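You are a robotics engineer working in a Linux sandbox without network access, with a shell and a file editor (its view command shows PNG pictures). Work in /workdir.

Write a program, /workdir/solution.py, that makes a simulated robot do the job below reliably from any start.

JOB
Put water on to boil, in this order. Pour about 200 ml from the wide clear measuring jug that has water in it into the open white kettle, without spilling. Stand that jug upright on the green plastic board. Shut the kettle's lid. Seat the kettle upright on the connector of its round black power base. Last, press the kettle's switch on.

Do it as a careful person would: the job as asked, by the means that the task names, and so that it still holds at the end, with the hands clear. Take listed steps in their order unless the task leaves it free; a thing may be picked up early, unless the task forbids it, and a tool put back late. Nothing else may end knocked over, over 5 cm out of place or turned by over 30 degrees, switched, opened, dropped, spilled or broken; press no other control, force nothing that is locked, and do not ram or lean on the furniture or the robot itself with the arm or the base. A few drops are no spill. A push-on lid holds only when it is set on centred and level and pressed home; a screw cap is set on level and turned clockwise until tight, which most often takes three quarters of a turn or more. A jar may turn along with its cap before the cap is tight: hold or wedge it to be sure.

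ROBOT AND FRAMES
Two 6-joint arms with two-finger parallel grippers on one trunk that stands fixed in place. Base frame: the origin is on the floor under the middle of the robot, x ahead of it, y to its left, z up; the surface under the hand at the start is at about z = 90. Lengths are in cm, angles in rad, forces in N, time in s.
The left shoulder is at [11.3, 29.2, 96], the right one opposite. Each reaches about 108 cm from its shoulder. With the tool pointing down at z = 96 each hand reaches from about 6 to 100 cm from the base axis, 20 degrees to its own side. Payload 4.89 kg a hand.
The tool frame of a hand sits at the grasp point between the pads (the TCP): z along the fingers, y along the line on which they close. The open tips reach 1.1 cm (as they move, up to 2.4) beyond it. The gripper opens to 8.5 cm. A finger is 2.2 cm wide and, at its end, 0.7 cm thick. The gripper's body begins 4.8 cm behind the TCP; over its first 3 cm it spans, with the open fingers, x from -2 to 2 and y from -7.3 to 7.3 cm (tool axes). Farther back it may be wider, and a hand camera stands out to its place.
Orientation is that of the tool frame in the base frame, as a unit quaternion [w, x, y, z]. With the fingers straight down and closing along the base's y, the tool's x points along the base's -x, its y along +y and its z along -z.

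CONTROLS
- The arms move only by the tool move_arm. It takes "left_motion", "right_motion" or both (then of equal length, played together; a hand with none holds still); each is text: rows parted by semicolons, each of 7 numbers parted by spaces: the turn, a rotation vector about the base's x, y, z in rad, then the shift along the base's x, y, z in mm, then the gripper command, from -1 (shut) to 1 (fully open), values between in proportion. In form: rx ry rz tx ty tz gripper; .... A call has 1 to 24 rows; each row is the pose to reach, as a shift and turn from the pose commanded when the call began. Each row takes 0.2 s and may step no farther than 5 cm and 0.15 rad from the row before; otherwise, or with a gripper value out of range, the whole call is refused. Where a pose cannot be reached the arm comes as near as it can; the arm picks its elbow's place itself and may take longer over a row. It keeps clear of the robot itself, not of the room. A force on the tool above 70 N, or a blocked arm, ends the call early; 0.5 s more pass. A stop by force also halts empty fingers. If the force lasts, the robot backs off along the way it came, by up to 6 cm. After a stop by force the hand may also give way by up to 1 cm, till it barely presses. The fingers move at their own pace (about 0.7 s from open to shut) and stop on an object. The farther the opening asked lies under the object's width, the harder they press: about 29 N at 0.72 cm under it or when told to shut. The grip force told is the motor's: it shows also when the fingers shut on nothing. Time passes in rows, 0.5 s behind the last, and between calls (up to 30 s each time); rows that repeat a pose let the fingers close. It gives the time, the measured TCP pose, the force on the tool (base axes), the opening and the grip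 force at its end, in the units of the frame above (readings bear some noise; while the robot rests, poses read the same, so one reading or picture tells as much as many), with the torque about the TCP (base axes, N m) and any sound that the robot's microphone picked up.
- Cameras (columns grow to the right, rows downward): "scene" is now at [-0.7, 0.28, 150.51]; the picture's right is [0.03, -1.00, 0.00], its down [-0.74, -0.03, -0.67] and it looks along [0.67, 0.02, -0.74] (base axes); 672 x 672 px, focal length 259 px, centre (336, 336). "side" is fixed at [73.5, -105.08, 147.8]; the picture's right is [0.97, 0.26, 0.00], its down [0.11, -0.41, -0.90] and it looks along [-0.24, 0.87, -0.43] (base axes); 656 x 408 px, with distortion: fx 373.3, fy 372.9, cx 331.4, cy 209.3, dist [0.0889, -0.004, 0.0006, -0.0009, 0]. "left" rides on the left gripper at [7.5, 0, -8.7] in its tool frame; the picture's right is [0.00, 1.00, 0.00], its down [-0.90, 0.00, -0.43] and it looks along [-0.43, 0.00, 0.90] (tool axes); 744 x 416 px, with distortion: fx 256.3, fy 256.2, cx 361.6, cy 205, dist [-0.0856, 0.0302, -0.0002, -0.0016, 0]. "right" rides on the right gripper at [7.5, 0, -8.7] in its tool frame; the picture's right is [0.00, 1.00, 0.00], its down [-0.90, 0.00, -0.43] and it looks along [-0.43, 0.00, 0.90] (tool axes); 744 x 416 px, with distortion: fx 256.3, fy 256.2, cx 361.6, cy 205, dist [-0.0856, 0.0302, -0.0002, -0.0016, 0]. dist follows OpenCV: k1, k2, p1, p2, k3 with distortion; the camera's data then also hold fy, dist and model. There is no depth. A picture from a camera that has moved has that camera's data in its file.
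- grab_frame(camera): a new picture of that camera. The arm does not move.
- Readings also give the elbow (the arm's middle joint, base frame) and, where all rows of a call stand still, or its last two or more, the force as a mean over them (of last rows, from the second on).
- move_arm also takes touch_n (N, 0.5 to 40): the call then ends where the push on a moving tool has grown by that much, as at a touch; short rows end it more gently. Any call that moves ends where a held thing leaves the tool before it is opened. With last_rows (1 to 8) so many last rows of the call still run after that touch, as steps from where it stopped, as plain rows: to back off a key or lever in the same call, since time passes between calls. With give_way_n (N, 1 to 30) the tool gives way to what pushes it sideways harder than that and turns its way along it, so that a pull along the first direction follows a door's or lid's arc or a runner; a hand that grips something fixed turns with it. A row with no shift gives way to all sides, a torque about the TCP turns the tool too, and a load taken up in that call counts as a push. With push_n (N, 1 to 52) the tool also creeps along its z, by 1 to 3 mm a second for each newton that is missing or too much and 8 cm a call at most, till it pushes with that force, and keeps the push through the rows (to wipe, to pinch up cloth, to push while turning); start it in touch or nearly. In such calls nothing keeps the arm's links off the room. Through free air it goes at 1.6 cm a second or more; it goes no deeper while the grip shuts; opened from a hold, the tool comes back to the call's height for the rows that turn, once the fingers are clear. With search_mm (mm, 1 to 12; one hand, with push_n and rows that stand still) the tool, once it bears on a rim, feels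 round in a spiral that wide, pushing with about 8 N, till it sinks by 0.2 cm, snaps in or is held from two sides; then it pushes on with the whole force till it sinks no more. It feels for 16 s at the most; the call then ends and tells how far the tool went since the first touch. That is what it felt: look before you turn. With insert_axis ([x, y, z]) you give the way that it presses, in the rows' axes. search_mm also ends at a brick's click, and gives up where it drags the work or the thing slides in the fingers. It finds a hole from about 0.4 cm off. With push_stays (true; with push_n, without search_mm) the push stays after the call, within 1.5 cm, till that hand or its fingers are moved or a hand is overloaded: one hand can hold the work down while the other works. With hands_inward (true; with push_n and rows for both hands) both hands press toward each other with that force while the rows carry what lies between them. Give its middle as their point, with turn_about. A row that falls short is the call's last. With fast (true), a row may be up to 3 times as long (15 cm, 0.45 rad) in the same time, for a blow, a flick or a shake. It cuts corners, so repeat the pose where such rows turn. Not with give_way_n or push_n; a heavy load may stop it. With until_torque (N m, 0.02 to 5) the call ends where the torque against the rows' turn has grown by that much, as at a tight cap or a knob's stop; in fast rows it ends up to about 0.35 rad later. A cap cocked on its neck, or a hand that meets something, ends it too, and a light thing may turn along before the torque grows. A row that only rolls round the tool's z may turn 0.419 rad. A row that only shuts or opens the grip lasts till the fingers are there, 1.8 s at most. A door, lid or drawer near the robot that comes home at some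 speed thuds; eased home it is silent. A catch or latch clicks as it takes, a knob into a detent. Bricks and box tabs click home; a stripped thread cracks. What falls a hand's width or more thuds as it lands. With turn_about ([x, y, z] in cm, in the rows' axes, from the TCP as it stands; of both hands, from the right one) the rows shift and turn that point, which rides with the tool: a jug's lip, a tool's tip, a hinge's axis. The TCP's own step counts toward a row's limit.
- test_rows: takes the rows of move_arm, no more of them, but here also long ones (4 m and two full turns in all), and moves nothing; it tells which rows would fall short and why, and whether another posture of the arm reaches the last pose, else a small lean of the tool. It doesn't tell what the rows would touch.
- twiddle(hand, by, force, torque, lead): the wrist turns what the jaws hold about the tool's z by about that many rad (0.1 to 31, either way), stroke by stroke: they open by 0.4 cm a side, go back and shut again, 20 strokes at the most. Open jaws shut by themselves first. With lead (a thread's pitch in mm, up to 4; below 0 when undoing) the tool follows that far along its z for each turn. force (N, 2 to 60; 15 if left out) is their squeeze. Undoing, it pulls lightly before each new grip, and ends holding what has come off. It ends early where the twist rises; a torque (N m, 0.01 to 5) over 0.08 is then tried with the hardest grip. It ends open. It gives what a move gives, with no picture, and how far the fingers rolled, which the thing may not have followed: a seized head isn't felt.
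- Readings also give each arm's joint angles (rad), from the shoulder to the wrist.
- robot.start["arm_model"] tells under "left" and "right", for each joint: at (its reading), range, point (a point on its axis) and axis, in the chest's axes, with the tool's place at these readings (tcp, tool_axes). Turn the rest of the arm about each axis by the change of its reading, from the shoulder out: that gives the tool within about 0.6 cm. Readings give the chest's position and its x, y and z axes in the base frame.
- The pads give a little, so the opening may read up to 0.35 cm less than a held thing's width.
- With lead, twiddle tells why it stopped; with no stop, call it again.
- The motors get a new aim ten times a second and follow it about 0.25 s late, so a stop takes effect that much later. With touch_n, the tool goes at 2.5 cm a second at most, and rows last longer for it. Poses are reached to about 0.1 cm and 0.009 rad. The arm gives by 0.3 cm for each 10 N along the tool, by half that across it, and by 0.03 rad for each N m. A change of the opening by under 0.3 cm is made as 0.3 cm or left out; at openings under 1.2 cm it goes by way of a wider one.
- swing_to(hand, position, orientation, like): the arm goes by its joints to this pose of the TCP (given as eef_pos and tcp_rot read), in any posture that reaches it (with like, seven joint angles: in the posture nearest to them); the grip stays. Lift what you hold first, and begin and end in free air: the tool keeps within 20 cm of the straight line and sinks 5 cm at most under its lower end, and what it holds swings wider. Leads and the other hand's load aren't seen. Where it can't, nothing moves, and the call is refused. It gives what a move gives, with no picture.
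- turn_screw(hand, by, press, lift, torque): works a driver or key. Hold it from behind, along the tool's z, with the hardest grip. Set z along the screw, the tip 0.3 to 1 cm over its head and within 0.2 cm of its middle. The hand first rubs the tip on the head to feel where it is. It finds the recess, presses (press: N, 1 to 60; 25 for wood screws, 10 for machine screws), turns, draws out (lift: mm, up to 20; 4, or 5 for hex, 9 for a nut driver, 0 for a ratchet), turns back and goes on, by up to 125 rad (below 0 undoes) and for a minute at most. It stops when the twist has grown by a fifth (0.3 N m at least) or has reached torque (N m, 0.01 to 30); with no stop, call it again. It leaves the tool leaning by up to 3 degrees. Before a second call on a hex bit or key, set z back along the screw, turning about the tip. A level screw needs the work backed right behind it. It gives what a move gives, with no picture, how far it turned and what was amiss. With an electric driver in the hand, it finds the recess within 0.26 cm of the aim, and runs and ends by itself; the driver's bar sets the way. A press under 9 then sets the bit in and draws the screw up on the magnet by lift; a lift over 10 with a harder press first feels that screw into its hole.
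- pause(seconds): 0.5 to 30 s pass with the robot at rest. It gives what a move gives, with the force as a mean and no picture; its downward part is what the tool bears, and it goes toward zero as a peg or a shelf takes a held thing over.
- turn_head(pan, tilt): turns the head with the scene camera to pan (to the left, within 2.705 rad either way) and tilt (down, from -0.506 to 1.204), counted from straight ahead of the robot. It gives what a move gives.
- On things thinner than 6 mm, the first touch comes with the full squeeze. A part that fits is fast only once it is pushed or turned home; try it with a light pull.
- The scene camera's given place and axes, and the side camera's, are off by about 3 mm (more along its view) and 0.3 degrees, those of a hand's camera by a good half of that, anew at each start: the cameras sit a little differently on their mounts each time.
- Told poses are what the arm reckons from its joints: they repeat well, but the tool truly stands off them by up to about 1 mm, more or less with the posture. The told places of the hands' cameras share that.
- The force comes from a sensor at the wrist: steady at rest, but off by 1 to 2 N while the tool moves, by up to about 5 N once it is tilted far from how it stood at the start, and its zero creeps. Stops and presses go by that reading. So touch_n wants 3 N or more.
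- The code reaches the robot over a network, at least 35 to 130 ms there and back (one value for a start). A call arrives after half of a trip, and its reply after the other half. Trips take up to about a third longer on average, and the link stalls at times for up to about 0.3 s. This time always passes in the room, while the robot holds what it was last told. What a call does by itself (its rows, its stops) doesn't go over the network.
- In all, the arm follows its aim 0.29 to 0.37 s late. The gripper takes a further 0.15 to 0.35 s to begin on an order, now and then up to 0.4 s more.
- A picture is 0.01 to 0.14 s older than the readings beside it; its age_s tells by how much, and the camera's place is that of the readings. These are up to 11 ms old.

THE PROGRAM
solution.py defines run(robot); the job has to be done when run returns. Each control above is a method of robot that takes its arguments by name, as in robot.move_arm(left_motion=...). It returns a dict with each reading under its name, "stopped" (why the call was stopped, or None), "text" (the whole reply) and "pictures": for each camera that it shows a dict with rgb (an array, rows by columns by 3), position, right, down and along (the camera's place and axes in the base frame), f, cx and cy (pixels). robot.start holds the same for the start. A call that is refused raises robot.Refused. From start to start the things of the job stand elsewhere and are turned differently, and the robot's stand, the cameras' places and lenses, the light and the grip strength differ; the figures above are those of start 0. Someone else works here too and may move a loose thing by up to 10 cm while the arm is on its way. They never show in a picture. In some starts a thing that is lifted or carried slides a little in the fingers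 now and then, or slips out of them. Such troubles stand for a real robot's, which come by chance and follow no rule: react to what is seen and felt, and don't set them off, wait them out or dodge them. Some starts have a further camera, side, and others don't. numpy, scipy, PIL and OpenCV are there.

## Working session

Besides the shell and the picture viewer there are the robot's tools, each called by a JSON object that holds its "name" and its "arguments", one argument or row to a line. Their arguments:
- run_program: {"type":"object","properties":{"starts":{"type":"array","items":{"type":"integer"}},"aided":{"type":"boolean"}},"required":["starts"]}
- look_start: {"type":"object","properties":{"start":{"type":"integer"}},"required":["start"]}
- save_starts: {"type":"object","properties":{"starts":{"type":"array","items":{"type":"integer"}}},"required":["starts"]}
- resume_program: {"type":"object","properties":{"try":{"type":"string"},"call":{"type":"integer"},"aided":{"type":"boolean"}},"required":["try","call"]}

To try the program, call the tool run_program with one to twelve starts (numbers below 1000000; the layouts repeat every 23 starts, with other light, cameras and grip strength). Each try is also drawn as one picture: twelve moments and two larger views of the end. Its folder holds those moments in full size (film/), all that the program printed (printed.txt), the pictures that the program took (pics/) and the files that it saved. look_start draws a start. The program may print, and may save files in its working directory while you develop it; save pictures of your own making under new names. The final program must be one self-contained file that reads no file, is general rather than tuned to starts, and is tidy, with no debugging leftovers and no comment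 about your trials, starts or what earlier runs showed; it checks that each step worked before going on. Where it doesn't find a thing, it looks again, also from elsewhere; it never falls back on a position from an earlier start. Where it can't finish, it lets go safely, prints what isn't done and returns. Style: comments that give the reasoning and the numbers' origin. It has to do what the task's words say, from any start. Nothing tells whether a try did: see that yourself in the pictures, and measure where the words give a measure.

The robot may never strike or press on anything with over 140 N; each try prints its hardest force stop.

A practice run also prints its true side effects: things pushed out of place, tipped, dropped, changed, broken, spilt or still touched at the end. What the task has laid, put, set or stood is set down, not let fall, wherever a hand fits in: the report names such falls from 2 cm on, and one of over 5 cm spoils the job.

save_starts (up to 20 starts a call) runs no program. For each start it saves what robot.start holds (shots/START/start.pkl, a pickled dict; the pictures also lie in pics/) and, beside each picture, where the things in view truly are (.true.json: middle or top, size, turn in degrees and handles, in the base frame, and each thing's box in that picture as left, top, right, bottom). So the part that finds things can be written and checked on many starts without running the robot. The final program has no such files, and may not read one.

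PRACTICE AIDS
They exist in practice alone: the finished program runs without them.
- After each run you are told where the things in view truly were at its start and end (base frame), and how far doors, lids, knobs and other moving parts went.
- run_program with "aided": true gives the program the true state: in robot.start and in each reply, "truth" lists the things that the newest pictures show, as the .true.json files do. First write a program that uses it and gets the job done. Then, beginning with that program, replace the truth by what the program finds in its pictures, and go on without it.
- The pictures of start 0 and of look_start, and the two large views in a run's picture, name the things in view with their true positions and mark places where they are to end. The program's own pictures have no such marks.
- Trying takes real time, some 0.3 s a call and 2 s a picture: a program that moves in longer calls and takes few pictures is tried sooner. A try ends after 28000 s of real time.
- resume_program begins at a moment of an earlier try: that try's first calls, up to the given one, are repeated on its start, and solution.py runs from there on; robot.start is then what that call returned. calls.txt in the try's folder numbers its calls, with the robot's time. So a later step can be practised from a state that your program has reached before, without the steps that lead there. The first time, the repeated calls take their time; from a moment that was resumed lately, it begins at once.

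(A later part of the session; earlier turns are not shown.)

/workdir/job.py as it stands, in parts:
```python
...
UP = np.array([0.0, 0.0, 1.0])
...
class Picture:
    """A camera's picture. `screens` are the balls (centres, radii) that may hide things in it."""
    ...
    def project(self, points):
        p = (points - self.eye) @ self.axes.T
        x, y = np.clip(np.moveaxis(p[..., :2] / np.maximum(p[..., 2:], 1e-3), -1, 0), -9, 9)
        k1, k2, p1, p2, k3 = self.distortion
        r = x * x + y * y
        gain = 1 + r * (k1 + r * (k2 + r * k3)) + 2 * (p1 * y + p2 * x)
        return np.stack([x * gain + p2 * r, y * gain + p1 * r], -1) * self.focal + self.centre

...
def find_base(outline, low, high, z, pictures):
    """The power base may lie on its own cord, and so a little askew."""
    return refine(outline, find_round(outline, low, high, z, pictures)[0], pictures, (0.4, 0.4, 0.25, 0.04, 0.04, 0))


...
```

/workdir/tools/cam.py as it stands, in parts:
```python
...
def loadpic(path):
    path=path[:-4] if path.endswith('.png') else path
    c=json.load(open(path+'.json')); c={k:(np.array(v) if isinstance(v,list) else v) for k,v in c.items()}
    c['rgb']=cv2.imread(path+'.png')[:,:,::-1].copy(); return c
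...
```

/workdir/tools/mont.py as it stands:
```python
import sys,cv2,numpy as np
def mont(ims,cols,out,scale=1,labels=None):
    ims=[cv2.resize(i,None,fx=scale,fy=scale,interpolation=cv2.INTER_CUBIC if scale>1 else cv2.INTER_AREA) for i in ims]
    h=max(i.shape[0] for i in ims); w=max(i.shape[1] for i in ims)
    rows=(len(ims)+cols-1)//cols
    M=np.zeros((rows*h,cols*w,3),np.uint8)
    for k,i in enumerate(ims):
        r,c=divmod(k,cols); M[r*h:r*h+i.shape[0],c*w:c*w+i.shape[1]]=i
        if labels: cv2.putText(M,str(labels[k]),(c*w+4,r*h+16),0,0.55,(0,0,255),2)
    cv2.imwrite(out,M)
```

View /workdir/viz/m1.png

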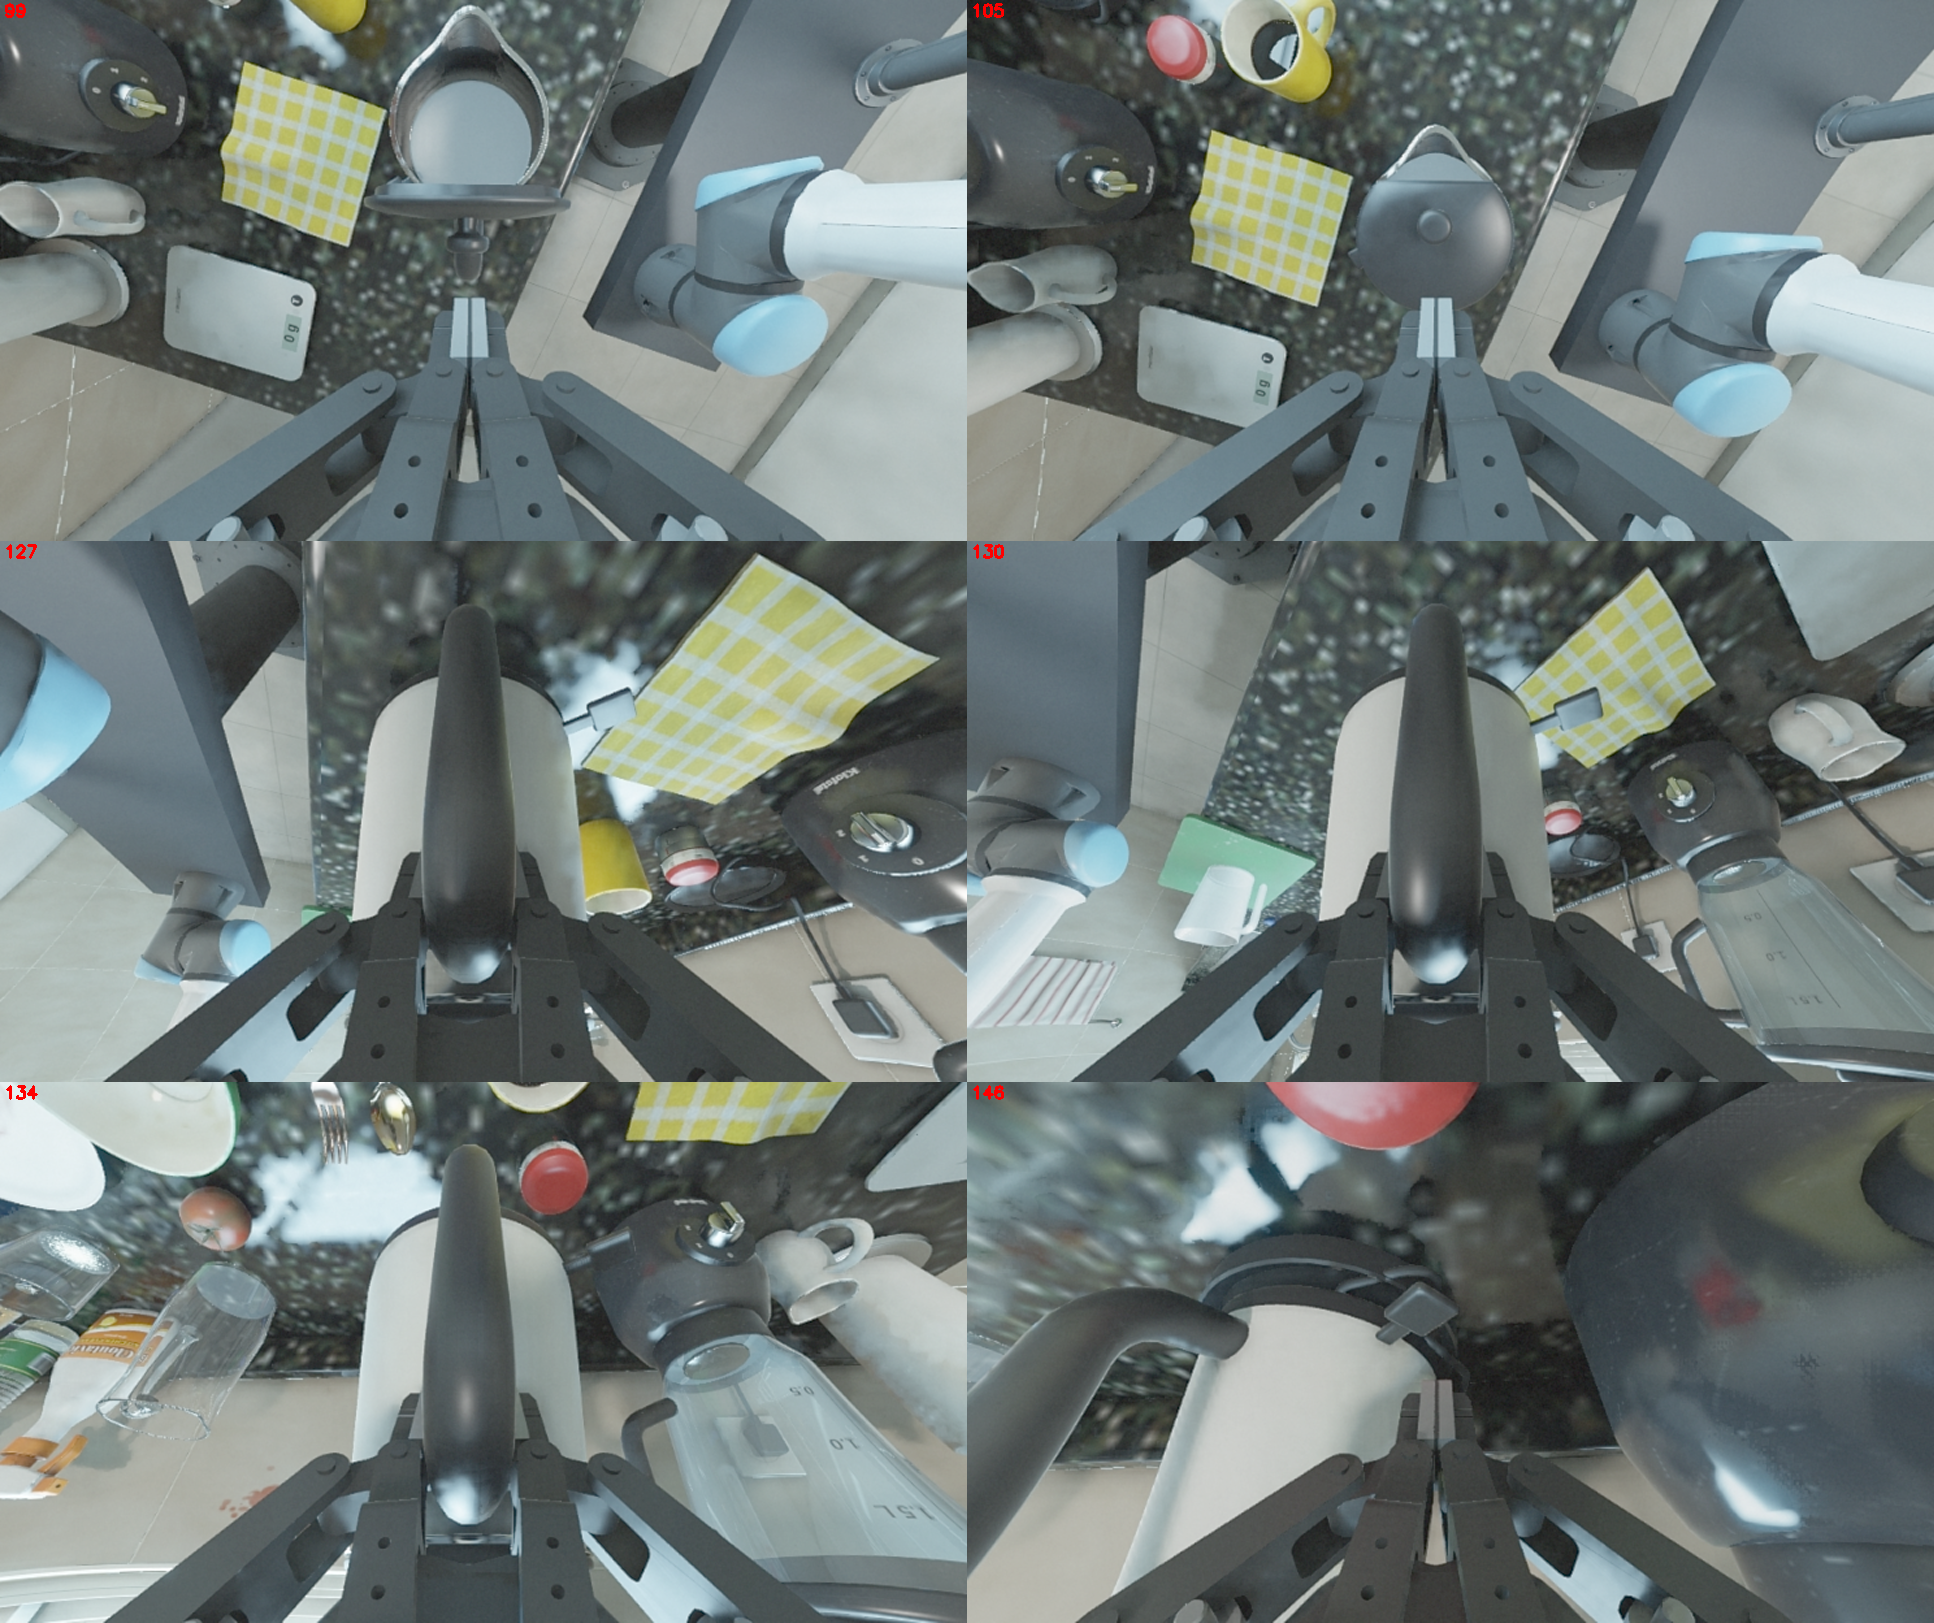

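```bash
cd /workdir; cat tools/ev.py | head -60; for s in 2300 2303 2311; do ls runs/030_start$s/pics/*.png | tail -16 | xargs -n1 basename | tr '\n' ' '; echo; done; ls runs
```

```text
import sys,glob,json; sys.path[:0]=['/workdir/tools','/workdir']
from vis import *; from cam import loadpic
def records(run):
    run=glob.glob(f'/workdir/runs/{run}*')[0]
    meta=json.load(open(run+'/meta.json')); files=sorted((f for f in glob.glob(run+'/pics/*.png') if not f.split('/')[-1].startswith('000')),key=lambda f:int(f.split('/')[-1].split('_')[0]))
    files=files[-len(meta):]
    out=[]
    for m,f in zip(meta,files):
        assert f.endswith(m['camera']+'.png'),(f,m['camera'])
        p=Picture(loadpic(f),screens(m['r'])); m['file']=f; m['at']={k:np.array(v) for k,v in m['at'].items()}
        if m['grip'] is not None: m['grip']=np.array(m['grip'])
        out.append((p,m))
    return out
def perr(A,P):
    D=np.linalg.inv(P)@A; return np.r_[D[:3,3],np.degrees(Rotation.from_matrix(D[:3,:3]).as_rotvec())].round(2)
if __name__=='__main__':
    for k,(p,m) in enumerate(records(sys.argv[1])): print(k,m['n'],m['file'].split('/')[-1],m['by'],m['held'])
096_scene.png 099_left.png 105_left.png 109_left.png 112_left.png 115_left.png 116_scene.png 121_left.png 124_left.png 127_left.png 130_left.png 132_left.png 134_left.png 136_left.png 142_left.png 146_left.png 
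092_left.png 098_left.png 101_left.png 105_left.png 109_left.png 110_scene.png 115_left.png 118_left.png 121_left.png 124_left.png 126_left.png 128_left.png 130_left.png 133_left.png 138_left.png 142_left.png 
090_scene.png 095_left.png 101_left.png 105_left.png 108_left.png 111_left.png 112_scene.png 115_left.png 119_left.png 122_left.png 124_left.png 127_left.png 129_left.png 131_left.png 137_left.png 141_left.png 
003_start0
004_start0
005_start6
006_start0
007_start0
008_start0
009_start0
010_start0
010_start1
010_start2
010_start3
011_start3
012_start3
013_start3
014_start3
015_start3
016_start0
016_start13
016_start6
017_start11
017_start13
017_start14
017_start28
018_start13
019_start13
020_start0
020_start11
020_start13
020_start6
021_start10
021_start15
021_start16
021_start17
021_start18
021_start19
021_start20
021_start21
021_start22
021_start25
021_start4
021_start9
022_start10
022_start21
022_start22
022_start4
023_start21
024_start0
025_start0
026_start21
026_start46
026_start47
026_start48
026_start49
026_start50
026_start51
026_start52
026_start55
026_start56
026_start57
026_start59
027_start60
027_start61
027_start62
027_start63
027_start64
027_start66
027_start67
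027_start68
027_start70
027_start71
027_start74
027_start82
029_start70
030_start2300
030_start2302
030_start2303
030_start2304
030_start2305
030_start2306
030_start2309
030_start2310
030_start2311
030_start2315
030_start2319
030_start2321
```

```bash
cd /workdir; cat > /tmp/cv.py <<'EOF'
import sys,glob; sys.path[:0]=['/workdir/tools','/workdir']
from cam import loadpic
from mont import *
import job
from job import *
ims=[];lab=[]
for run,ns,c in (('030_start2300',(109,112),None),('030_start2303',(101,105),None),('030_start2311',(105,108),None)):
    for n in ns:
        f=glob.glob(f'/workdir/runs/{run}/pics/{n:03d}_*.png')[0]
        p=Picture(loadpic(f),[np.zeros((1,3)),np.zeros(1)])
        at,r=find_base(base_outline,(84,-16),(104,39),90,[p])
        print(run,n,at[:3,3],r)
        px=p.project(at[:3,3]+2*UP)
        im=cv2.imread(f); im=(255*(im/255)**.5).astype(np.uint8)
        w=130
        M=np.array([[1,0,w-px[0]],[0,1,w-px[1]]],float)*2.5
        ims.append(cv2.warpAffine(im,M,(650,650),flags=cv2.INTER_CUBIC)); lab.append(f'{run} {n}')
mont(ims,3,'/workdir/viz/m1.png',1,lab)
EOF
OMP_NUM_THREADS=1 python /tmp/cv.py
```

```text
030_start2300 109 [99.15583178 17.81723815 89.76970018] 0.2621704863664015
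030_start2300 112 [99.02736686 17.91325601 89.97915811] 0.3181499668343305
030_start2303 101 [98.70093664 11.37709262 89.95686844] 0.23559117184376024
030_start2303 105 [98.70361954 11.36450694 89.84138904] 0.30708702250533776
030_start2311 105 [91.72014156  3.28350034 89.90828335] 0.25383666397409177
030_start2311 108 [91.63668732  3.24654658 90.02439181] 0.33398201750288165
```

View /workdir/viz/m1.png

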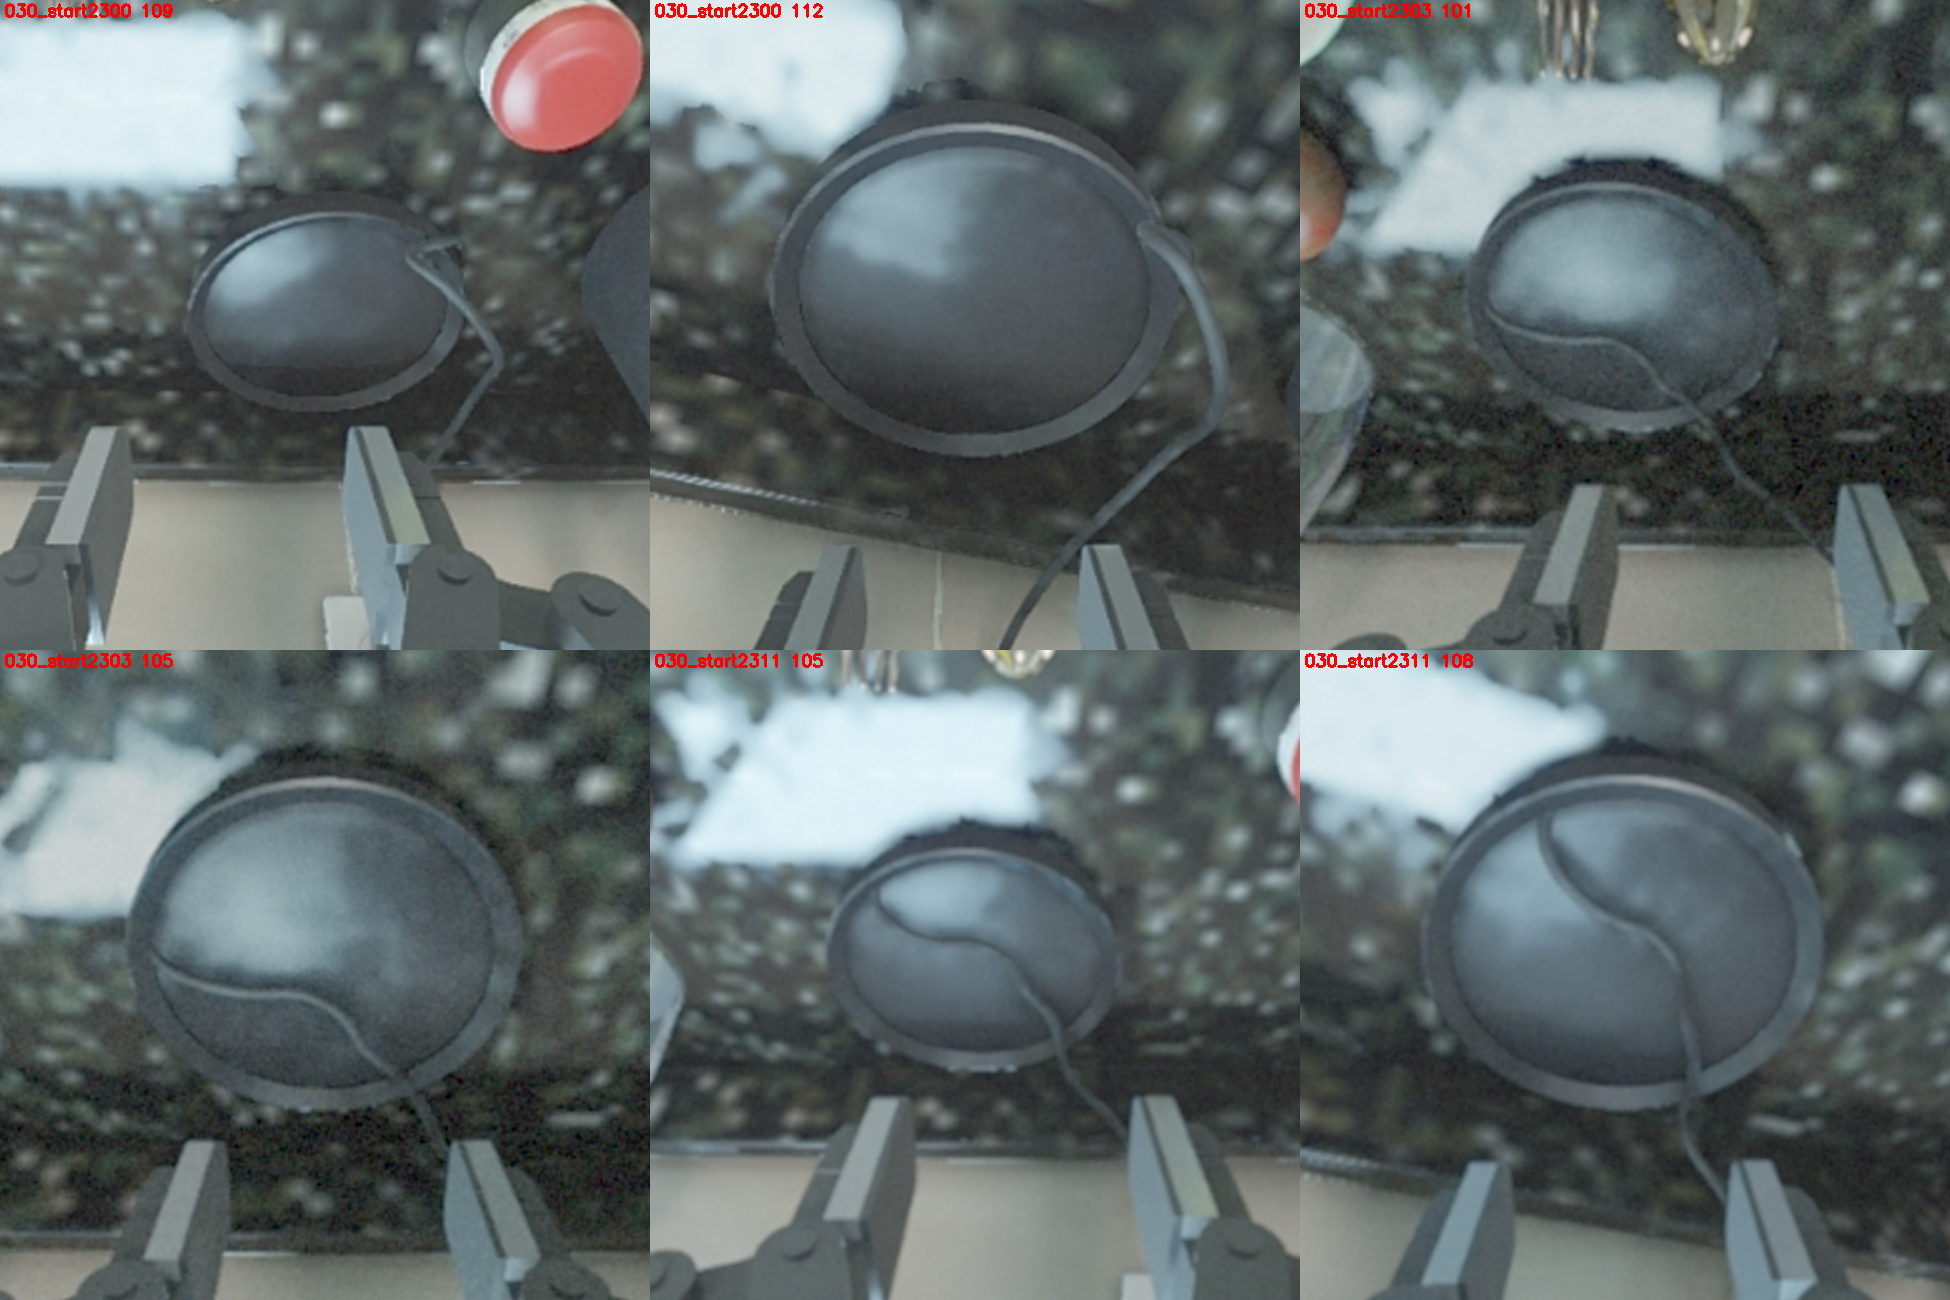

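{"name": "run_program", "arguments": {
  "starts": [2301,2313,2314,2316,2317,2318,2320,2322,4638,4644,4625,4627]
}}

```text
start 2301: the program ran to its end; ended at 301 s after 124 calls; force stops 0; side effects: none; picture: runs/031_start2301/film.png
truly, at the start (base frame, cm): measuring jug middle [42.9, 1.3, 97.2], turned -33.0 degrees; kettle middle [47.7, 24.7, 99.8], turned 94.0 degrees; plastic board middle [44.3, -34.1, 90.5], turned -91.0 degrees; kettle lid middle [47.5, 26.9, 115.6], turned to 81.8 degrees (shut 0.0, open 82.0); kettle base middle [97.3, 11.8, 91.1], turned -172.0 degrees; kettle switch middle [57.2, 27.8, 92.2], turned to 0.0 degrees (shut 0.0, open 14.0)
truly, at the end (base frame, cm): measuring jug middle [45.0, -33.0, 98.3], turned 45.0 degrees; kettle middle [94.4, 11.4, 101.4], turned -170.0 degrees; plastic board middle [44.3, -34.1, 90.5], turned -91.0 degrees; kettle lid middle [97.2, 11.9, 111.5], turned to -0.0 degrees (shut 0.0, open 82.0); kettle base middle [97.3, 11.8, 91.1], turned -172.0 degrees; kettle switch middle [90.5, 20.4, 92.9], turned to 14.0 degrees (shut 0.0, open 14.0)
truly, parts that move: kettle lid turns from 0 (shut) to 82 (open) degrees: 81.8 at the start, -0 to 81.8 on the way, -0 at the end; kettle switch turns from 0 (shut) to 14 (open) degrees: 0 at the start, 0 to 14 on the way, 14 at the end; top drawer slides from 0 (shut) to 420 (open) mm: 0 at the start, 0 to 0 on the way, 0 at the end; dial turns from 0 (shut) to 355 (open) degrees: 0 at the start, 0 to 0 on the way, 0 at the end; second drawer slides from 0 (shut) to 420 (open) mm: 0 at the start, 0 to 0 on the way, 0 at the end; blender speed dial turns from 0 (shut) to 120 (open) degrees: 0 at the start, 0 to 0 on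 the way, 0 at the end; blender drive turns from 0 (shut) to 180 (open) degrees: 0 at the start, 0 to 0 on the way, 0 at the end
Poured about 200 of 278 ml.
The kettle is on.

start 2313: the program ran to its end; ended at 372 s after 147 calls; force stops 0; side effects: none; picture: runs/031_start2313/film.png
truly, at the start (base frame, cm): measuring jug middle [50.6, -5.2, 97.2], turned 1.0 degrees; kettle middle [42.2, 17.4, 99.8], turned -99.0 degrees; plastic board middle [48.8, -36.0, 90.5], turned -90.0 degrees; kettle lid middle [41.9, 15.2, 115.6], turned to 81.8 degrees (shut 0.0, open 82.0); kettle base middle [98.2, 17.7, 91.5], turned 100.0 degrees; kettle switch middle [32.3, 16.5, 92.2], turned to 0.0 degrees (shut 0.0, open 14.0)
truly, at the end (base frame, cm): measuring jug middle [48.8, -34.3, 98.3], turned 91.0 degrees; kettle middle [96.1, 15.2, 102.1], turned -170.0 degrees; plastic board middle [48.8, -36.0, 90.5], turned -90.0 degrees; kettle lid middle [99.2, 14.9, 112.1], turned to -0.0 degrees (shut 0.0, open 82.0); kettle base middle [98.6, 17.0, 91.5], turned 99.0 degrees; kettle switch middle [92.0, 24.8, 94.3], turned to 14.0 degrees (shut 0.0, open 14.0)
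truly, parts that move: kettle lid turns from 0 (shut) to 82 (open) degrees: 81.8 at the start, -0 to 81.8 on the way, -0 at the end; kettle switch turns from 0 (shut) to 14 (open) degrees: 0 at the start, 0 to 14 on the way, 14 at the end; dial turns from 0 (shut) to 355 (open) degrees: 0 at the start, 0 to 0 on the way, 0 at the end; top drawer slides from 0 (shut) to 420 (open) mm: 0 at the start, 0 to 0 on the way, 0 at the end; blender speed dial turns from 0 (shut) to 120 (open) degrees: 0 at the start, 0 to 0 on the way, 0 at the end; kitchen scale tare button slides from 0 (shut) to 2 (open) mm: -0 at the start, -0 to -0 on the way, -0 at the end; second drawer slides from 0 (shut) to 420 (open) mm: 0 at the start, 0 to 0 on the way, 0 at the end
Poured about 204 of 270 ml.
The kettle is on.

start 2314: the program ran to its end; ended at 517 s after 208 calls; force stops 0; side effects: none; picture: runs/031_start2314/film.png
truly, at the start (base frame, cm): measuring jug middle [45.3, -0.9, 97.2], turned -87.0 degrees; kettle middle [52.4, 22.5, 99.8], turned -5.0 degrees; plastic board middle [50.4, -34.3, 90.5], turned 99.0 degrees; kettle lid middle [54.6, 22.4, 115.6], turned to 81.8 degrees (shut 0.0, open 82.0); kettle base middle [103.3, 17.6, 91.1], turned -145.0 degrees; kettle switch middle [54.0, 12.7, 92.2], turned to 0.0 degrees (shut 0.0, open 14.0)
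truly, at the end (base frame, cm): measuring jug middle [48.9, -33.9, 98.3], turned 149.0 degrees; kettle middle [100.1, 17.1, 101.4], turned -170.0 degrees; plastic board middle [50.4, -34.3, 90.5], turned 99.0 degrees; kettle lid middle [102.8, 17.5, 111.5], turned to -0.0 degrees (shut 0.0, open 82.0); kettle base middle [103.3, 17.6, 91.1], turned -145.0 degrees; kettle switch middle [96.1, 26.1, 92.9], turned to 14.0 degrees (shut 0.0, open 14.0)
truly, parts that move: kettle lid turns from 0 (shut) to 82 (open) degrees: 81.8 at the start, -0 to 81.8 on the way, -0 at the end; kettle switch turns from 0 (shut) to 14 (open) degrees: 0 at the start, 0 to 14 on the way, 14 at the end; top drawer slides from 0 (shut) to 420 (open) mm: 0 at the start, 0 to 0 on the way, 0 at the end; dial turns from 0 (shut) to 355 (open) degrees: 0 at the start, 0 to 0 on the way, 0 at the end; blender speed dial turns from 0 (shut) to 120 (open) degrees: 0 at the start, 0 to 0 on the way, 0 at the end; kitchen scale tare button slides from 0 (shut) to 2 (open) mm: -0 at the start, -0 to -0 on the way, -0 at the end
Poured about 200 of 264 ml.
Going on from a new look: the fingers have missed the handle of the kettle.
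Going on from a new look: the fingers have missed the handle of the kettle.
Going on from a new look: the fingers have missed the handle of the kettle.
Going on from a new look: the fingers have missed the handle of the kettle.
Going on from a new look: the fingers have missed the handle of the kettle.
Going on from a new look: the fingers have missed the handle of the kettle.
The kettle is on.

start 2316: the program ran to its end; ended at 375 s after 152 calls; force stops 0; side effects: none; picture: runs/031_start2316/film.png
truly, at the start (base frame, cm): measuring jug middle [45.9, -12.0, 97.2], turned 95.0 degrees; kettle middle [43.6, 23.2, 99.8], turned -167.0 degrees; plastic board middle [46.2, -43.3, 90.5], turned -83.0 degrees; kettle lid middle [41.5, 22.6, 115.6], turned to 81.8 degrees (shut 0.0, open 82.0); kettle base middle [94.9, 1.1, 91.5], turned -108.0 degrees; kettle switch middle [39.0, 32.0, 92.2], turned to 0.0 degrees (shut 0.0, open 14.0)
truly, at the end (base frame, cm): measuring jug middle [46.6, -42.0, 98.3], turned 61.0 degrees; kettle middle [91.7, 0.6, 101.6], turned -179.0 degrees; plastic board middle [46.2, -43.3, 90.5], turned -83.0 degrees; kettle lid middle [94.2, 0.4, 111.7], turned to -0.0 degrees (shut 0.0, open 82.0); kettle base middle [94.7, 0.9, 91.4], turned -108.0 degrees; kettle switch middle [89.4, 10.2, 93.1], turned to 14.0 degrees (shut 0.0, open 14.0)
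truly, parts that move: kettle lid turns from 0 (shut) to 82 (open) degrees: 81.8 at the start, -0 to 81.8 on the way, -0 at the end; kettle switch turns from 0 (shut) to 14 (open) degrees: 0 at the start, 0 to 14 on the way, 14 at the end; top drawer slides from 0 (shut) to 420 (open) mm: 0 at the start, 0 to 0 on the way, 0 at the end; dial turns from 0 (shut) to 355 (open) degrees: 0 at the start, 0 to 0 on the way, 0 at the end; blender speed dial turns from 0 (shut) to 120 (open) degrees: 0 at the start, 0 to 0 on the way, 0 at the end; second drawer slides from 0 (shut) to 420 (open) mm: 0 at the start, 0 to 0 on the way, 0 at the end; blender drive turns from 0 (shut) to 180 (open) degrees: 0 at the start, 0 to 0 on the way, 0 at the end
Poured about 216 of 278 ml.
The kettle is on.

start 2317: the program ran to its end; ended at 362 s after 144 calls; force stops 0; side effects: none; picture: runs/031_start2317/film.png
truly, at the start (base frame, cm): measuring jug middle [37.2, -6.4, 97.2], turned 173.0 degrees; kettle middle [43.9, 20.9, 99.8], turned -122.0 degrees; plastic board middle [43.8, -36.0, 90.5], turned -90.0 degrees; kettle lid middle [42.8, 19.0, 115.6], turned to 81.9 degrees (shut 0.0, open 82.0); kettle base middle [90.5, 7.4, 91.1], turned -44.0 degrees; kettle switch middle [34.4, 24.0, 92.2], turned to 0.0 degrees (shut 0.0, open 14.0)
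truly, at the end (base frame, cm): measuring jug middle [44.5, -35.1, 98.3], turned 60.0 degrees; kettle middle [88.0, 5.9, 101.4], turned -150.0 degrees; plastic board middle [43.8, -36.0, 90.5], turned -90.0 degrees; kettle lid middle [90.4, 7.3, 111.5], turned to -0.0 degrees (shut 0.0, open 82.0); kettle base middle [90.5, 7.4, 91.1], turned -44.0 degrees; kettle switch middle [81.2, 13.1, 92.9], turned to 14.0 degrees (shut 0.0, open 14.0)
truly, parts that move: kettle lid turns from 0 (shut) to 82 (open) degrees: 81.9 at the start, -0 to 81.9 on the way, -0 at the end; kettle switch turns from 0 (shut) to 14 (open) degrees: 0 at the start, 0 to 14 on the way, 14 at the end; top drawer slides from 0 (shut) to 420 (open) mm: 0 at the start, 0 to 0 on the way, 0 at the end; dial turns from 0 (shut) to 355 (open) degrees: 0 at the start, 0 to 0 on the way, 0 at the end; blender speed dial turns from 0 (shut) to 120 (open) degrees: 0 at the start, 0 to 0 on the way, 0 at the end; blender drive turns from 0 (shut) to 180 (open) degrees: 0 at the start, 0 to 0 on the way, 0 at the end; second drawer slides from 0 (shut) to 420 (open) mm: 0 at the start, 0 to 0 on the way, 0 at the end
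Poured about 202 of 302 ml.
The kettle is on.

start 2318: the program ran to its end; ended at 363 s after 150 calls; force stops 0; side effects: none; picture: runs/031_start2318/film.png
truly, at the start (base frame, cm): measuring jug middle [44.1, -8.0, 97.2], turned -165.0 degrees; kettle middle [45.4, 22.5, 99.8], turned -1.0 degrees; plastic board middle [48.8, -41.0, 90.5], turned -90.0 degrees; kettle lid middle [47.6, 22.5, 115.6], turned to 81.9 degrees (shut 0.0, open 82.0); kettle base middle [95.5, 3.7, 91.1], turned 163.0 degrees; kettle switch middle [47.7, 12.8, 92.2], turned to 0.0 degrees (shut 0.0, open 14.0)
truly, at the end (base frame, cm): measuring jug middle [47.4, -39.9, 98.3], turned 135.0 degrees; kettle middle [91.8, 3.4, 101.7], turned -170.0 degrees; plastic board middle [48.8, -41.0, 90.5], turned -90.0 degrees; kettle lid middle [93.8, 4.2, 112.0], turned to -0.0 degrees (shut 0.0, open 82.0); kettle base middle [95.5, 3.7, 91.1], turned 163.0 degrees; kettle switch middle [88.5, 12.1, 92.6], turned to 14.0 degrees (shut 0.0, open 14.0)
truly, parts that move: kettle lid turns from 0 (shut) to 82 (open) degrees: 81.9 at the start, -0 to 81.9 on the way, -0 at the end; kettle switch turns from 0 (shut) to 14 (open) degrees: 0 at the start, 0 to 14 on the way, 14 at the end; top drawer slides from 0 (shut) to 420 (open) mm: 0 at the start, 0 to 0 on the way, 0 at the end; dial turns from 0 (shut) to 355 (open) degrees: 0 at the start, 0 to 0 on the way, 0 at the end; blender speed dial turns from 0 (shut) to 120 (open) degrees: 0 at the start, 0 to 0 on the way, 0 at the end; kitchen scale tare button slides from 0 (shut) to 2 (open) mm: -0 at the start, -0 to -0 on the way, -0 at the end; blender drive turns from 0 (shut) to 180 (open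) degrees: 0 at the start, 0 to 0 on the way, 0 at the end
Poured about 204 of 292 ml.
Going on from a new look: the kettle has slid in the fingers.
The kettle is on.

start 2320: the program ran to its end; ended at 146 s after 59 calls; force stops 0; side effects: measuring jug tipped; measuring jug on the floor; spilled 251 ml or g; measuring jug was dropped, not set down; something was spilt; picture: runs/031_start2320/film.png
truly, at the start (base frame, cm): measuring jug middle [41.2, 16.6, 97.2], turned 122.0 degrees; kettle middle [46.1, 41.9, 99.8], turned 112.0 degrees; plastic board middle [48.8, -31.0, 90.5], turned -90.0 degrees; kettle lid middle [45.3, 43.9, 115.6], turned to 81.8 degrees (shut 0.0, open 82.0); kettle base middle [97.6, 26.3, 91.1], turned 96.0 degrees
truly, at the end (base frame, cm): measuring jug middle [27.1, 15.9, 7.2], turned 78.0 degrees; kettle middle [46.1, 41.9, 99.8], turned 112.0 degrees; plastic board middle [48.8, -31.0, 90.5], turned -90.0 degrees; kettle lid middle [45.3, 43.9, 115.6], turned to 81.8 degrees (shut 0.0, open 82.0); kettle base middle [97.6, 26.3, 91.1], turned 96.0 degrees; kettle switch middle [54.2, 47.7, 92.2], turned to 0.0 degrees (shut 0.0, open 14.0)
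truly, parts that move: kettle lid turns from 0 (shut) to 82 (open) degrees: 81.8 at the start, 81.8 to 81.8 on the way, 81.8 at the end; dial turns from 0 (shut) to 355 (open) degrees: 0 at the start, 0 to 0 on the way, 0 at the end; blender speed dial turns from 0 (shut) to 120 (open) degrees: 0 at the start, 0 to 0 on the way, 0 at the end; kettle switch turns from 0 (shut) to 14 (open) degrees: 0 at the start, 0 to 0 on the way, 0 at the end
Going on from a new look: the jug has slipped out of the fingers.
Not done, since the jug cannot be found standing: pouring the water, standing the jug on the board, shutting the lid, seating the kettle, pressing the switch.

start 2322: the program ran to its end; ended at 358 s after 147 calls; force stops 0; side effects: none; picture: runs/031_start2322/film.png
truly, at the start (base frame, cm): measuring jug middle [44.9, -0.1, 97.2], turned 133.0 degrees; kettle middle [45.6, 41.2, 99.8], turned 128.0 degrees; plastic board middle [48.8, -36.0, 90.5], turned -90.0 degrees; kettle lid middle [44.2, 42.8, 115.6], turned to 81.8 degrees (shut 0.0, open 82.0); kettle base middle [96.8, 11.4, 91.1], turned -73.0 degrees; kettle switch middle [51.6, 49.0, 92.2], turned to 0.0 degrees (shut 0.0, open 14.0)
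truly, at the end (base frame, cm): measuring jug middle [49.4, -34.2, 98.3], turned 60.0 degrees; kettle middle [93.8, 11.5, 101.4], turned -180.0 degrees; plastic board middle [48.8, -36.0, 90.5], turned -90.0 degrees; kettle lid middle [96.5, 11.4, 111.5], turned to -0.0 degrees (shut 0.0, open 82.0); kettle base middle [96.8, 11.4, 91.1], turned -73.0 degrees; kettle switch middle [91.4, 21.0, 92.9], turned to 14.0 degrees (shut 0.0, open 14.0)
truly, parts that move: kettle lid turns from 0 (shut) to 82 (open) degrees: 81.8 at the start, -0 to 81.8 on the way, -0 at the end; kettle switch turns from 0 (shut) to 14 (open) degrees: 0 at the start, 0 to 14 on the way, 14 at the end; dial turns from 0 (shut) to 355 (open) degrees: 0 at the start, 0 to 0 on the way, 0 at the end; top drawer slides from 0 (shut) to 420 (open) mm: 0 at the start, 0 to 0 on the way, 0 at the end; blender speed dial turns from 0 (shut) to 120 (open) degrees: 0 at the start, 0 to 0 on the way, 0 at the end; blender drive turns from 0 (shut) to 180 (open) degrees: 0 at the start, 0 to 0 on the way, 0 at the end; second drawer slides from 0 (shut) to 420 (open) mm: 0 at the start, 0 to 0 on the way, 0 at the end; kitchen scale tare button slides from 0 (shut) to 2 (open) mm: -0 at the start, -0 to -0 on the way, -0 at the end
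Going on from a new look: the kettle has been moved.
Going on from a new look: the kettle has been moved.
Poured about 216 of 278 ml.
The kettle is on.

start 4638: the program ran to its end; ended at 649 s after 217 calls; force stops 0; side effects: none; picture: runs/031_start4638/film.png
truly, at the start (base frame, cm): measuring jug middle [43.7, -9.6, 97.2], turned -79.0 degrees; kettle middle [44.8, 31.9, 99.8], turned -84.0 degrees; plastic board middle [48.8, -41.0, 90.5], turned -90.0 degrees; kettle lid middle [45.1, 29.7, 115.6], turned to 81.8 degrees (shut 0.0, open 82.0); kettle base middle [92.2, 6.4, 91.1], turned -4.0 degrees; kettle switch middle [35.4, 28.5, 92.2], turned to 0.0 degrees (shut 0.0, open 14.0)
truly, at the end (base frame, cm): measuring jug middle [49.4, -39.2, 98.3], turned 76.0 degrees; kettle middle [89.2, 6.5, 101.4], turned 180.0 degrees; plastic board middle [48.8, -41.0, 90.5], turned -90.0 degrees; kettle lid middle [92.0, 6.4, 111.5], turned to -0.0 degrees (shut 0.0, open 82.0); kettle base middle [92.2, 6.4, 91.1], turned -4.0 degrees; kettle switch middle [86.8, 16.0, 92.9], turned to 14.0 degrees (shut 0.0, open 14.0)
truly, parts that move: kettle lid turns from 0 (shut) to 82 (open) degrees: 81.8 at the start, -0 to 82 on the way, -0 at the end; kettle switch turns from 0 (shut) to 14 (open) degrees: 0 at the start, 0 to 14 on the way, 14 at the end; top drawer slides from 0 (shut) to 420 (open) mm: 0 at the start, 0 to 0 on the way, 0 at the end; dial turns from 0 (shut) to 355 (open) degrees: 0 at the start, 0 to 0 on the way, 0 at the end; blender speed dial turns from 0 (shut) to 120 (open) degrees: 0 at the start, 0 to 0 on the way, 0 at the end; blender drive turns from 0 (shut) to 180 (open) degrees: 0 at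 the start, 0 to 0 on the way, 0 at the end; kitchen scale tare button slides from 0 (shut) to 2 (open) mm: -0 at the start, -0 to -0 on the way, -0 at the end; second drawer slides from 0 (shut) to 420 (open) mm: 0 at the start, 0 to 0 on the way, 0 at the end
Going on from a new look: the jug has slid in the fingers.
Going on from a new look: the jug has slid in the fingers.
Poured about 200 of 256 ml.
Going on from a new look: the jug has slid in the fingers.
Going on from a new look: the jug has slid in the fingers.
Going on from a new look: the kettle has slid in the fingers.
Going on from a new look: the kettle has slid in the fingers.
The kettle is on.

start 4644: the program ran to its end; ended at 405 s after 148 calls; force stops 0; side effects: none; picture: runs/031_start4644/film.png
truly, at the start (base frame, cm): measuring jug middle [41.5, -1.6, 97.2], turned 43.0 degrees; kettle middle [45.4, 42.5, 99.8], turned -18.0 degrees; plastic board middle [43.6, -33.6, 90.5], turned 90.0 degrees; kettle lid middle [47.5, 41.9, 115.6], turned to 81.8 degrees (shut 0.0, open 82.0); kettle base middle [96.1, 21.4, 91.1], turned -12.0 degrees; kettle switch middle [44.7, 32.6, 92.2], turned to 0.0 degrees (shut 0.0, open 14.0)
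truly, at the end (base frame, cm): measuring jug middle [44.1, -32.0, 98.3], turned 75.0 degrees; kettle middle [93.2, 19.9, 101.4], turned -150.0 degrees; plastic board middle [43.6, -33.6, 90.5], turned 90.0 degrees; kettle lid middle [95.7, 21.2, 111.5], turned to -0.0 degrees (shut 0.0, open 82.0); kettle base middle [96.1, 21.4, 91.1], turned -12.0 degrees; kettle switch middle [86.4, 27.0, 92.9], turned to 14.0 degrees (shut 0.0, open 14.0)
truly, parts that move: kettle lid turns from 0 (shut) to 82 (open) degrees: 81.8 at the start, -0 to 81.8 on the way, -0 at the end; kettle switch turns from 0 (shut) to 14 (open) degrees: 0 at the start, 0 to 14 on the way, 14 at the end; dial turns from 0 (shut) to 355 (open) degrees: 0 at the start, 0 to 0 on the way, 0 at the end; top drawer slides from 0 (shut) to 420 (open) mm: 0 at the start, 0 to 0 on the way, 0 at the end; blender speed dial turns from 0 (shut) to 120 (open) degrees: 0 at the start, 0 to 0 on the way, 0 at the end; blender drive turns from 0 (shut) to 180 (open) degrees: 0 at the start, 0 to 0 on the way, 0 at the end; kitchen scale tare button slides from 0 (shut) to 2 (open) mm: -0 at the start, -0 to -0 on the way, -0 at the end; second drawer slides from 0 (shut) to 420 (open) mm: 0 at the start, 0 to 0 on the way, 0 at the end
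Going on from a new look: the jug has slid in the fingers.
Poured about 202 of 284 ml.
Going on from a new look: the jug has slid in the fingers.
Going on from a new look: the kettle has slid in the fingers.
The kettle is on.

start 4625: the program ran to its end; ended at 407 s after 146 calls; force stops 0; side effects: none; picture: runs/031_start4625/film.png
truly, at the start (base frame, cm): measuring jug middle [39.9, 8.7, 97.2], turned -150.0 degrees; kettle middle [44.3, 38.0, 99.8], turned -97.0 degrees; plastic board middle [43.8, -36.0, 90.5], turned -90.0 degrees; kettle lid middle [44.1, 35.8, 115.6], turned to 81.8 degrees (shut 0.0, open 82.0); kettle base middle [93.6, 4.2, 91.1], turned 86.0 degrees; kettle switch middle [34.4, 36.9, 92.2], turned to 0.0 degrees (shut 0.0, open 14.0)
truly, at the end (base frame, cm): measuring jug middle [43.1, -26.8, 98.3], turned 120.0 degrees; kettle middle [90.7, 3.7, 101.4], turned -170.0 degrees; plastic board middle [43.8, -36.0, 90.5], turned -90.0 degrees; kettle lid middle [93.5, 4.2, 111.5], turned to -0.0 degrees (shut 0.0, open 82.0); kettle base middle [93.6, 4.2, 91.1], turned 86.0 degrees; kettle switch middle [86.8, 12.8, 92.9], turned to 13.5 degrees (shut 0.0, open 14.0)
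truly, parts that move: kettle lid turns from 0 (shut) to 82 (open) degrees: 81.8 at the start, -0 to 81.8 on the way, -0 at the end; kettle switch turns from 0 (shut) to 14 (open) degrees: 0 at the start, 0 to 14 on the way, 13.5 at the end; dial turns from 0 (shut) to 355 (open) degrees: 0 at the start, 0 to 0 on the way, 0 at the end; kitchen scale tare button slides from 0 (shut) to 2 (open) mm: -0 at the start, -0 to -0 on the way, -0 at the end; blender speed dial turns from 0 (shut) to 120 (open) degrees: 0 at the start, 0 to 0 on the way, 0 at the end; blender drive turns from 0 (shut) to 180 (open) degrees: 0 at the start, 0 to 0 on the way, 0 at the end; top drawer slides from 0 (shut) to 420 (open) mm: 0 at the start, 0 to 0 on the way, 0 at the end
Poured about 200 of 260 ml.
The kettle is on.

start 4627: the program ran to its end; ended at 418 s after 161 calls; force stops 0; side effects: none; picture: runs/031_start4627/film.png
truly, at the start (base frame, cm): measuring jug middle [49.9, -11.7, 97.2], turned 174.0 degrees; kettle middle [49.4, 23.2, 99.8], turned 100.0 degrees; plastic board middle [53.8, -41.0, 90.5], turned -90.0 degrees; kettle lid middle [49.0, 25.3, 115.6], turned to 81.8 degrees (shut 0.0, open 82.0); kettle base middle [98.0, 3.8, 91.1], turned -90.0 degrees; kettle switch middle [58.5, 27.2, 92.2], turned to 0.0 degrees (shut 0.0, open 14.0)
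truly, at the end (base frame, cm): measuring jug middle [52.3, -36.2, 98.3], turned 151.0 degrees; kettle middle [94.9, 3.8, 101.4], turned -180.0 degrees; plastic board middle [53.8, -41.0, 90.5], turned -90.0 degrees; kettle lid middle [97.7, 3.8, 111.5], turned to -0.0 degrees (shut 0.0, open 82.0); kettle base middle [98.0, 3.8, 91.1], turned -90.0 degrees; kettle switch middle [92.5, 13.4, 92.9], turned to 14.0 degrees (shut 0.0, open 14.0)
truly, parts that move: kettle lid turns from 0 (shut) to 82 (open) degrees: 81.8 at the start, -0 to 81.8 on the way, -0 at the end; kettle switch turns from 0 (shut) to 14 (open) degrees: 0 at the start, 0 to 14 on the way, 14 at the end; top drawer slides from 0 (shut) to 420 (open) mm: 0 at the start, 0 to 0 on the way, 0 at the end; dial turns from 0 (shut) to 355 (open) degrees: 0 at the start, 0 to 0 on the way, 0 at the end; blender speed dial turns from 0 (shut) to 120 (open) degrees: 0 at the start, 0 to 0 on the way, 0 at the end; blender drive turns from 0 (shut) to 180 (open) degrees: 0 at the start, 0 to 0 on the way, 0 at the end; kitchen scale tare button slides from 0 (shut) to 2 (open) mm: -0 at the start, -0 to -0 on the way, -0 at the end
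Poured about 200 of 274 ml.
Going on from a new look: the kettle has slid in the fingers.
Going on from a new look: the kettle has slid in the fingers.
Going on from a new look: the kettle has slid in the fingers.
Going on from a new look: the kettle has slid in the fingers.
The kettle is on.
```

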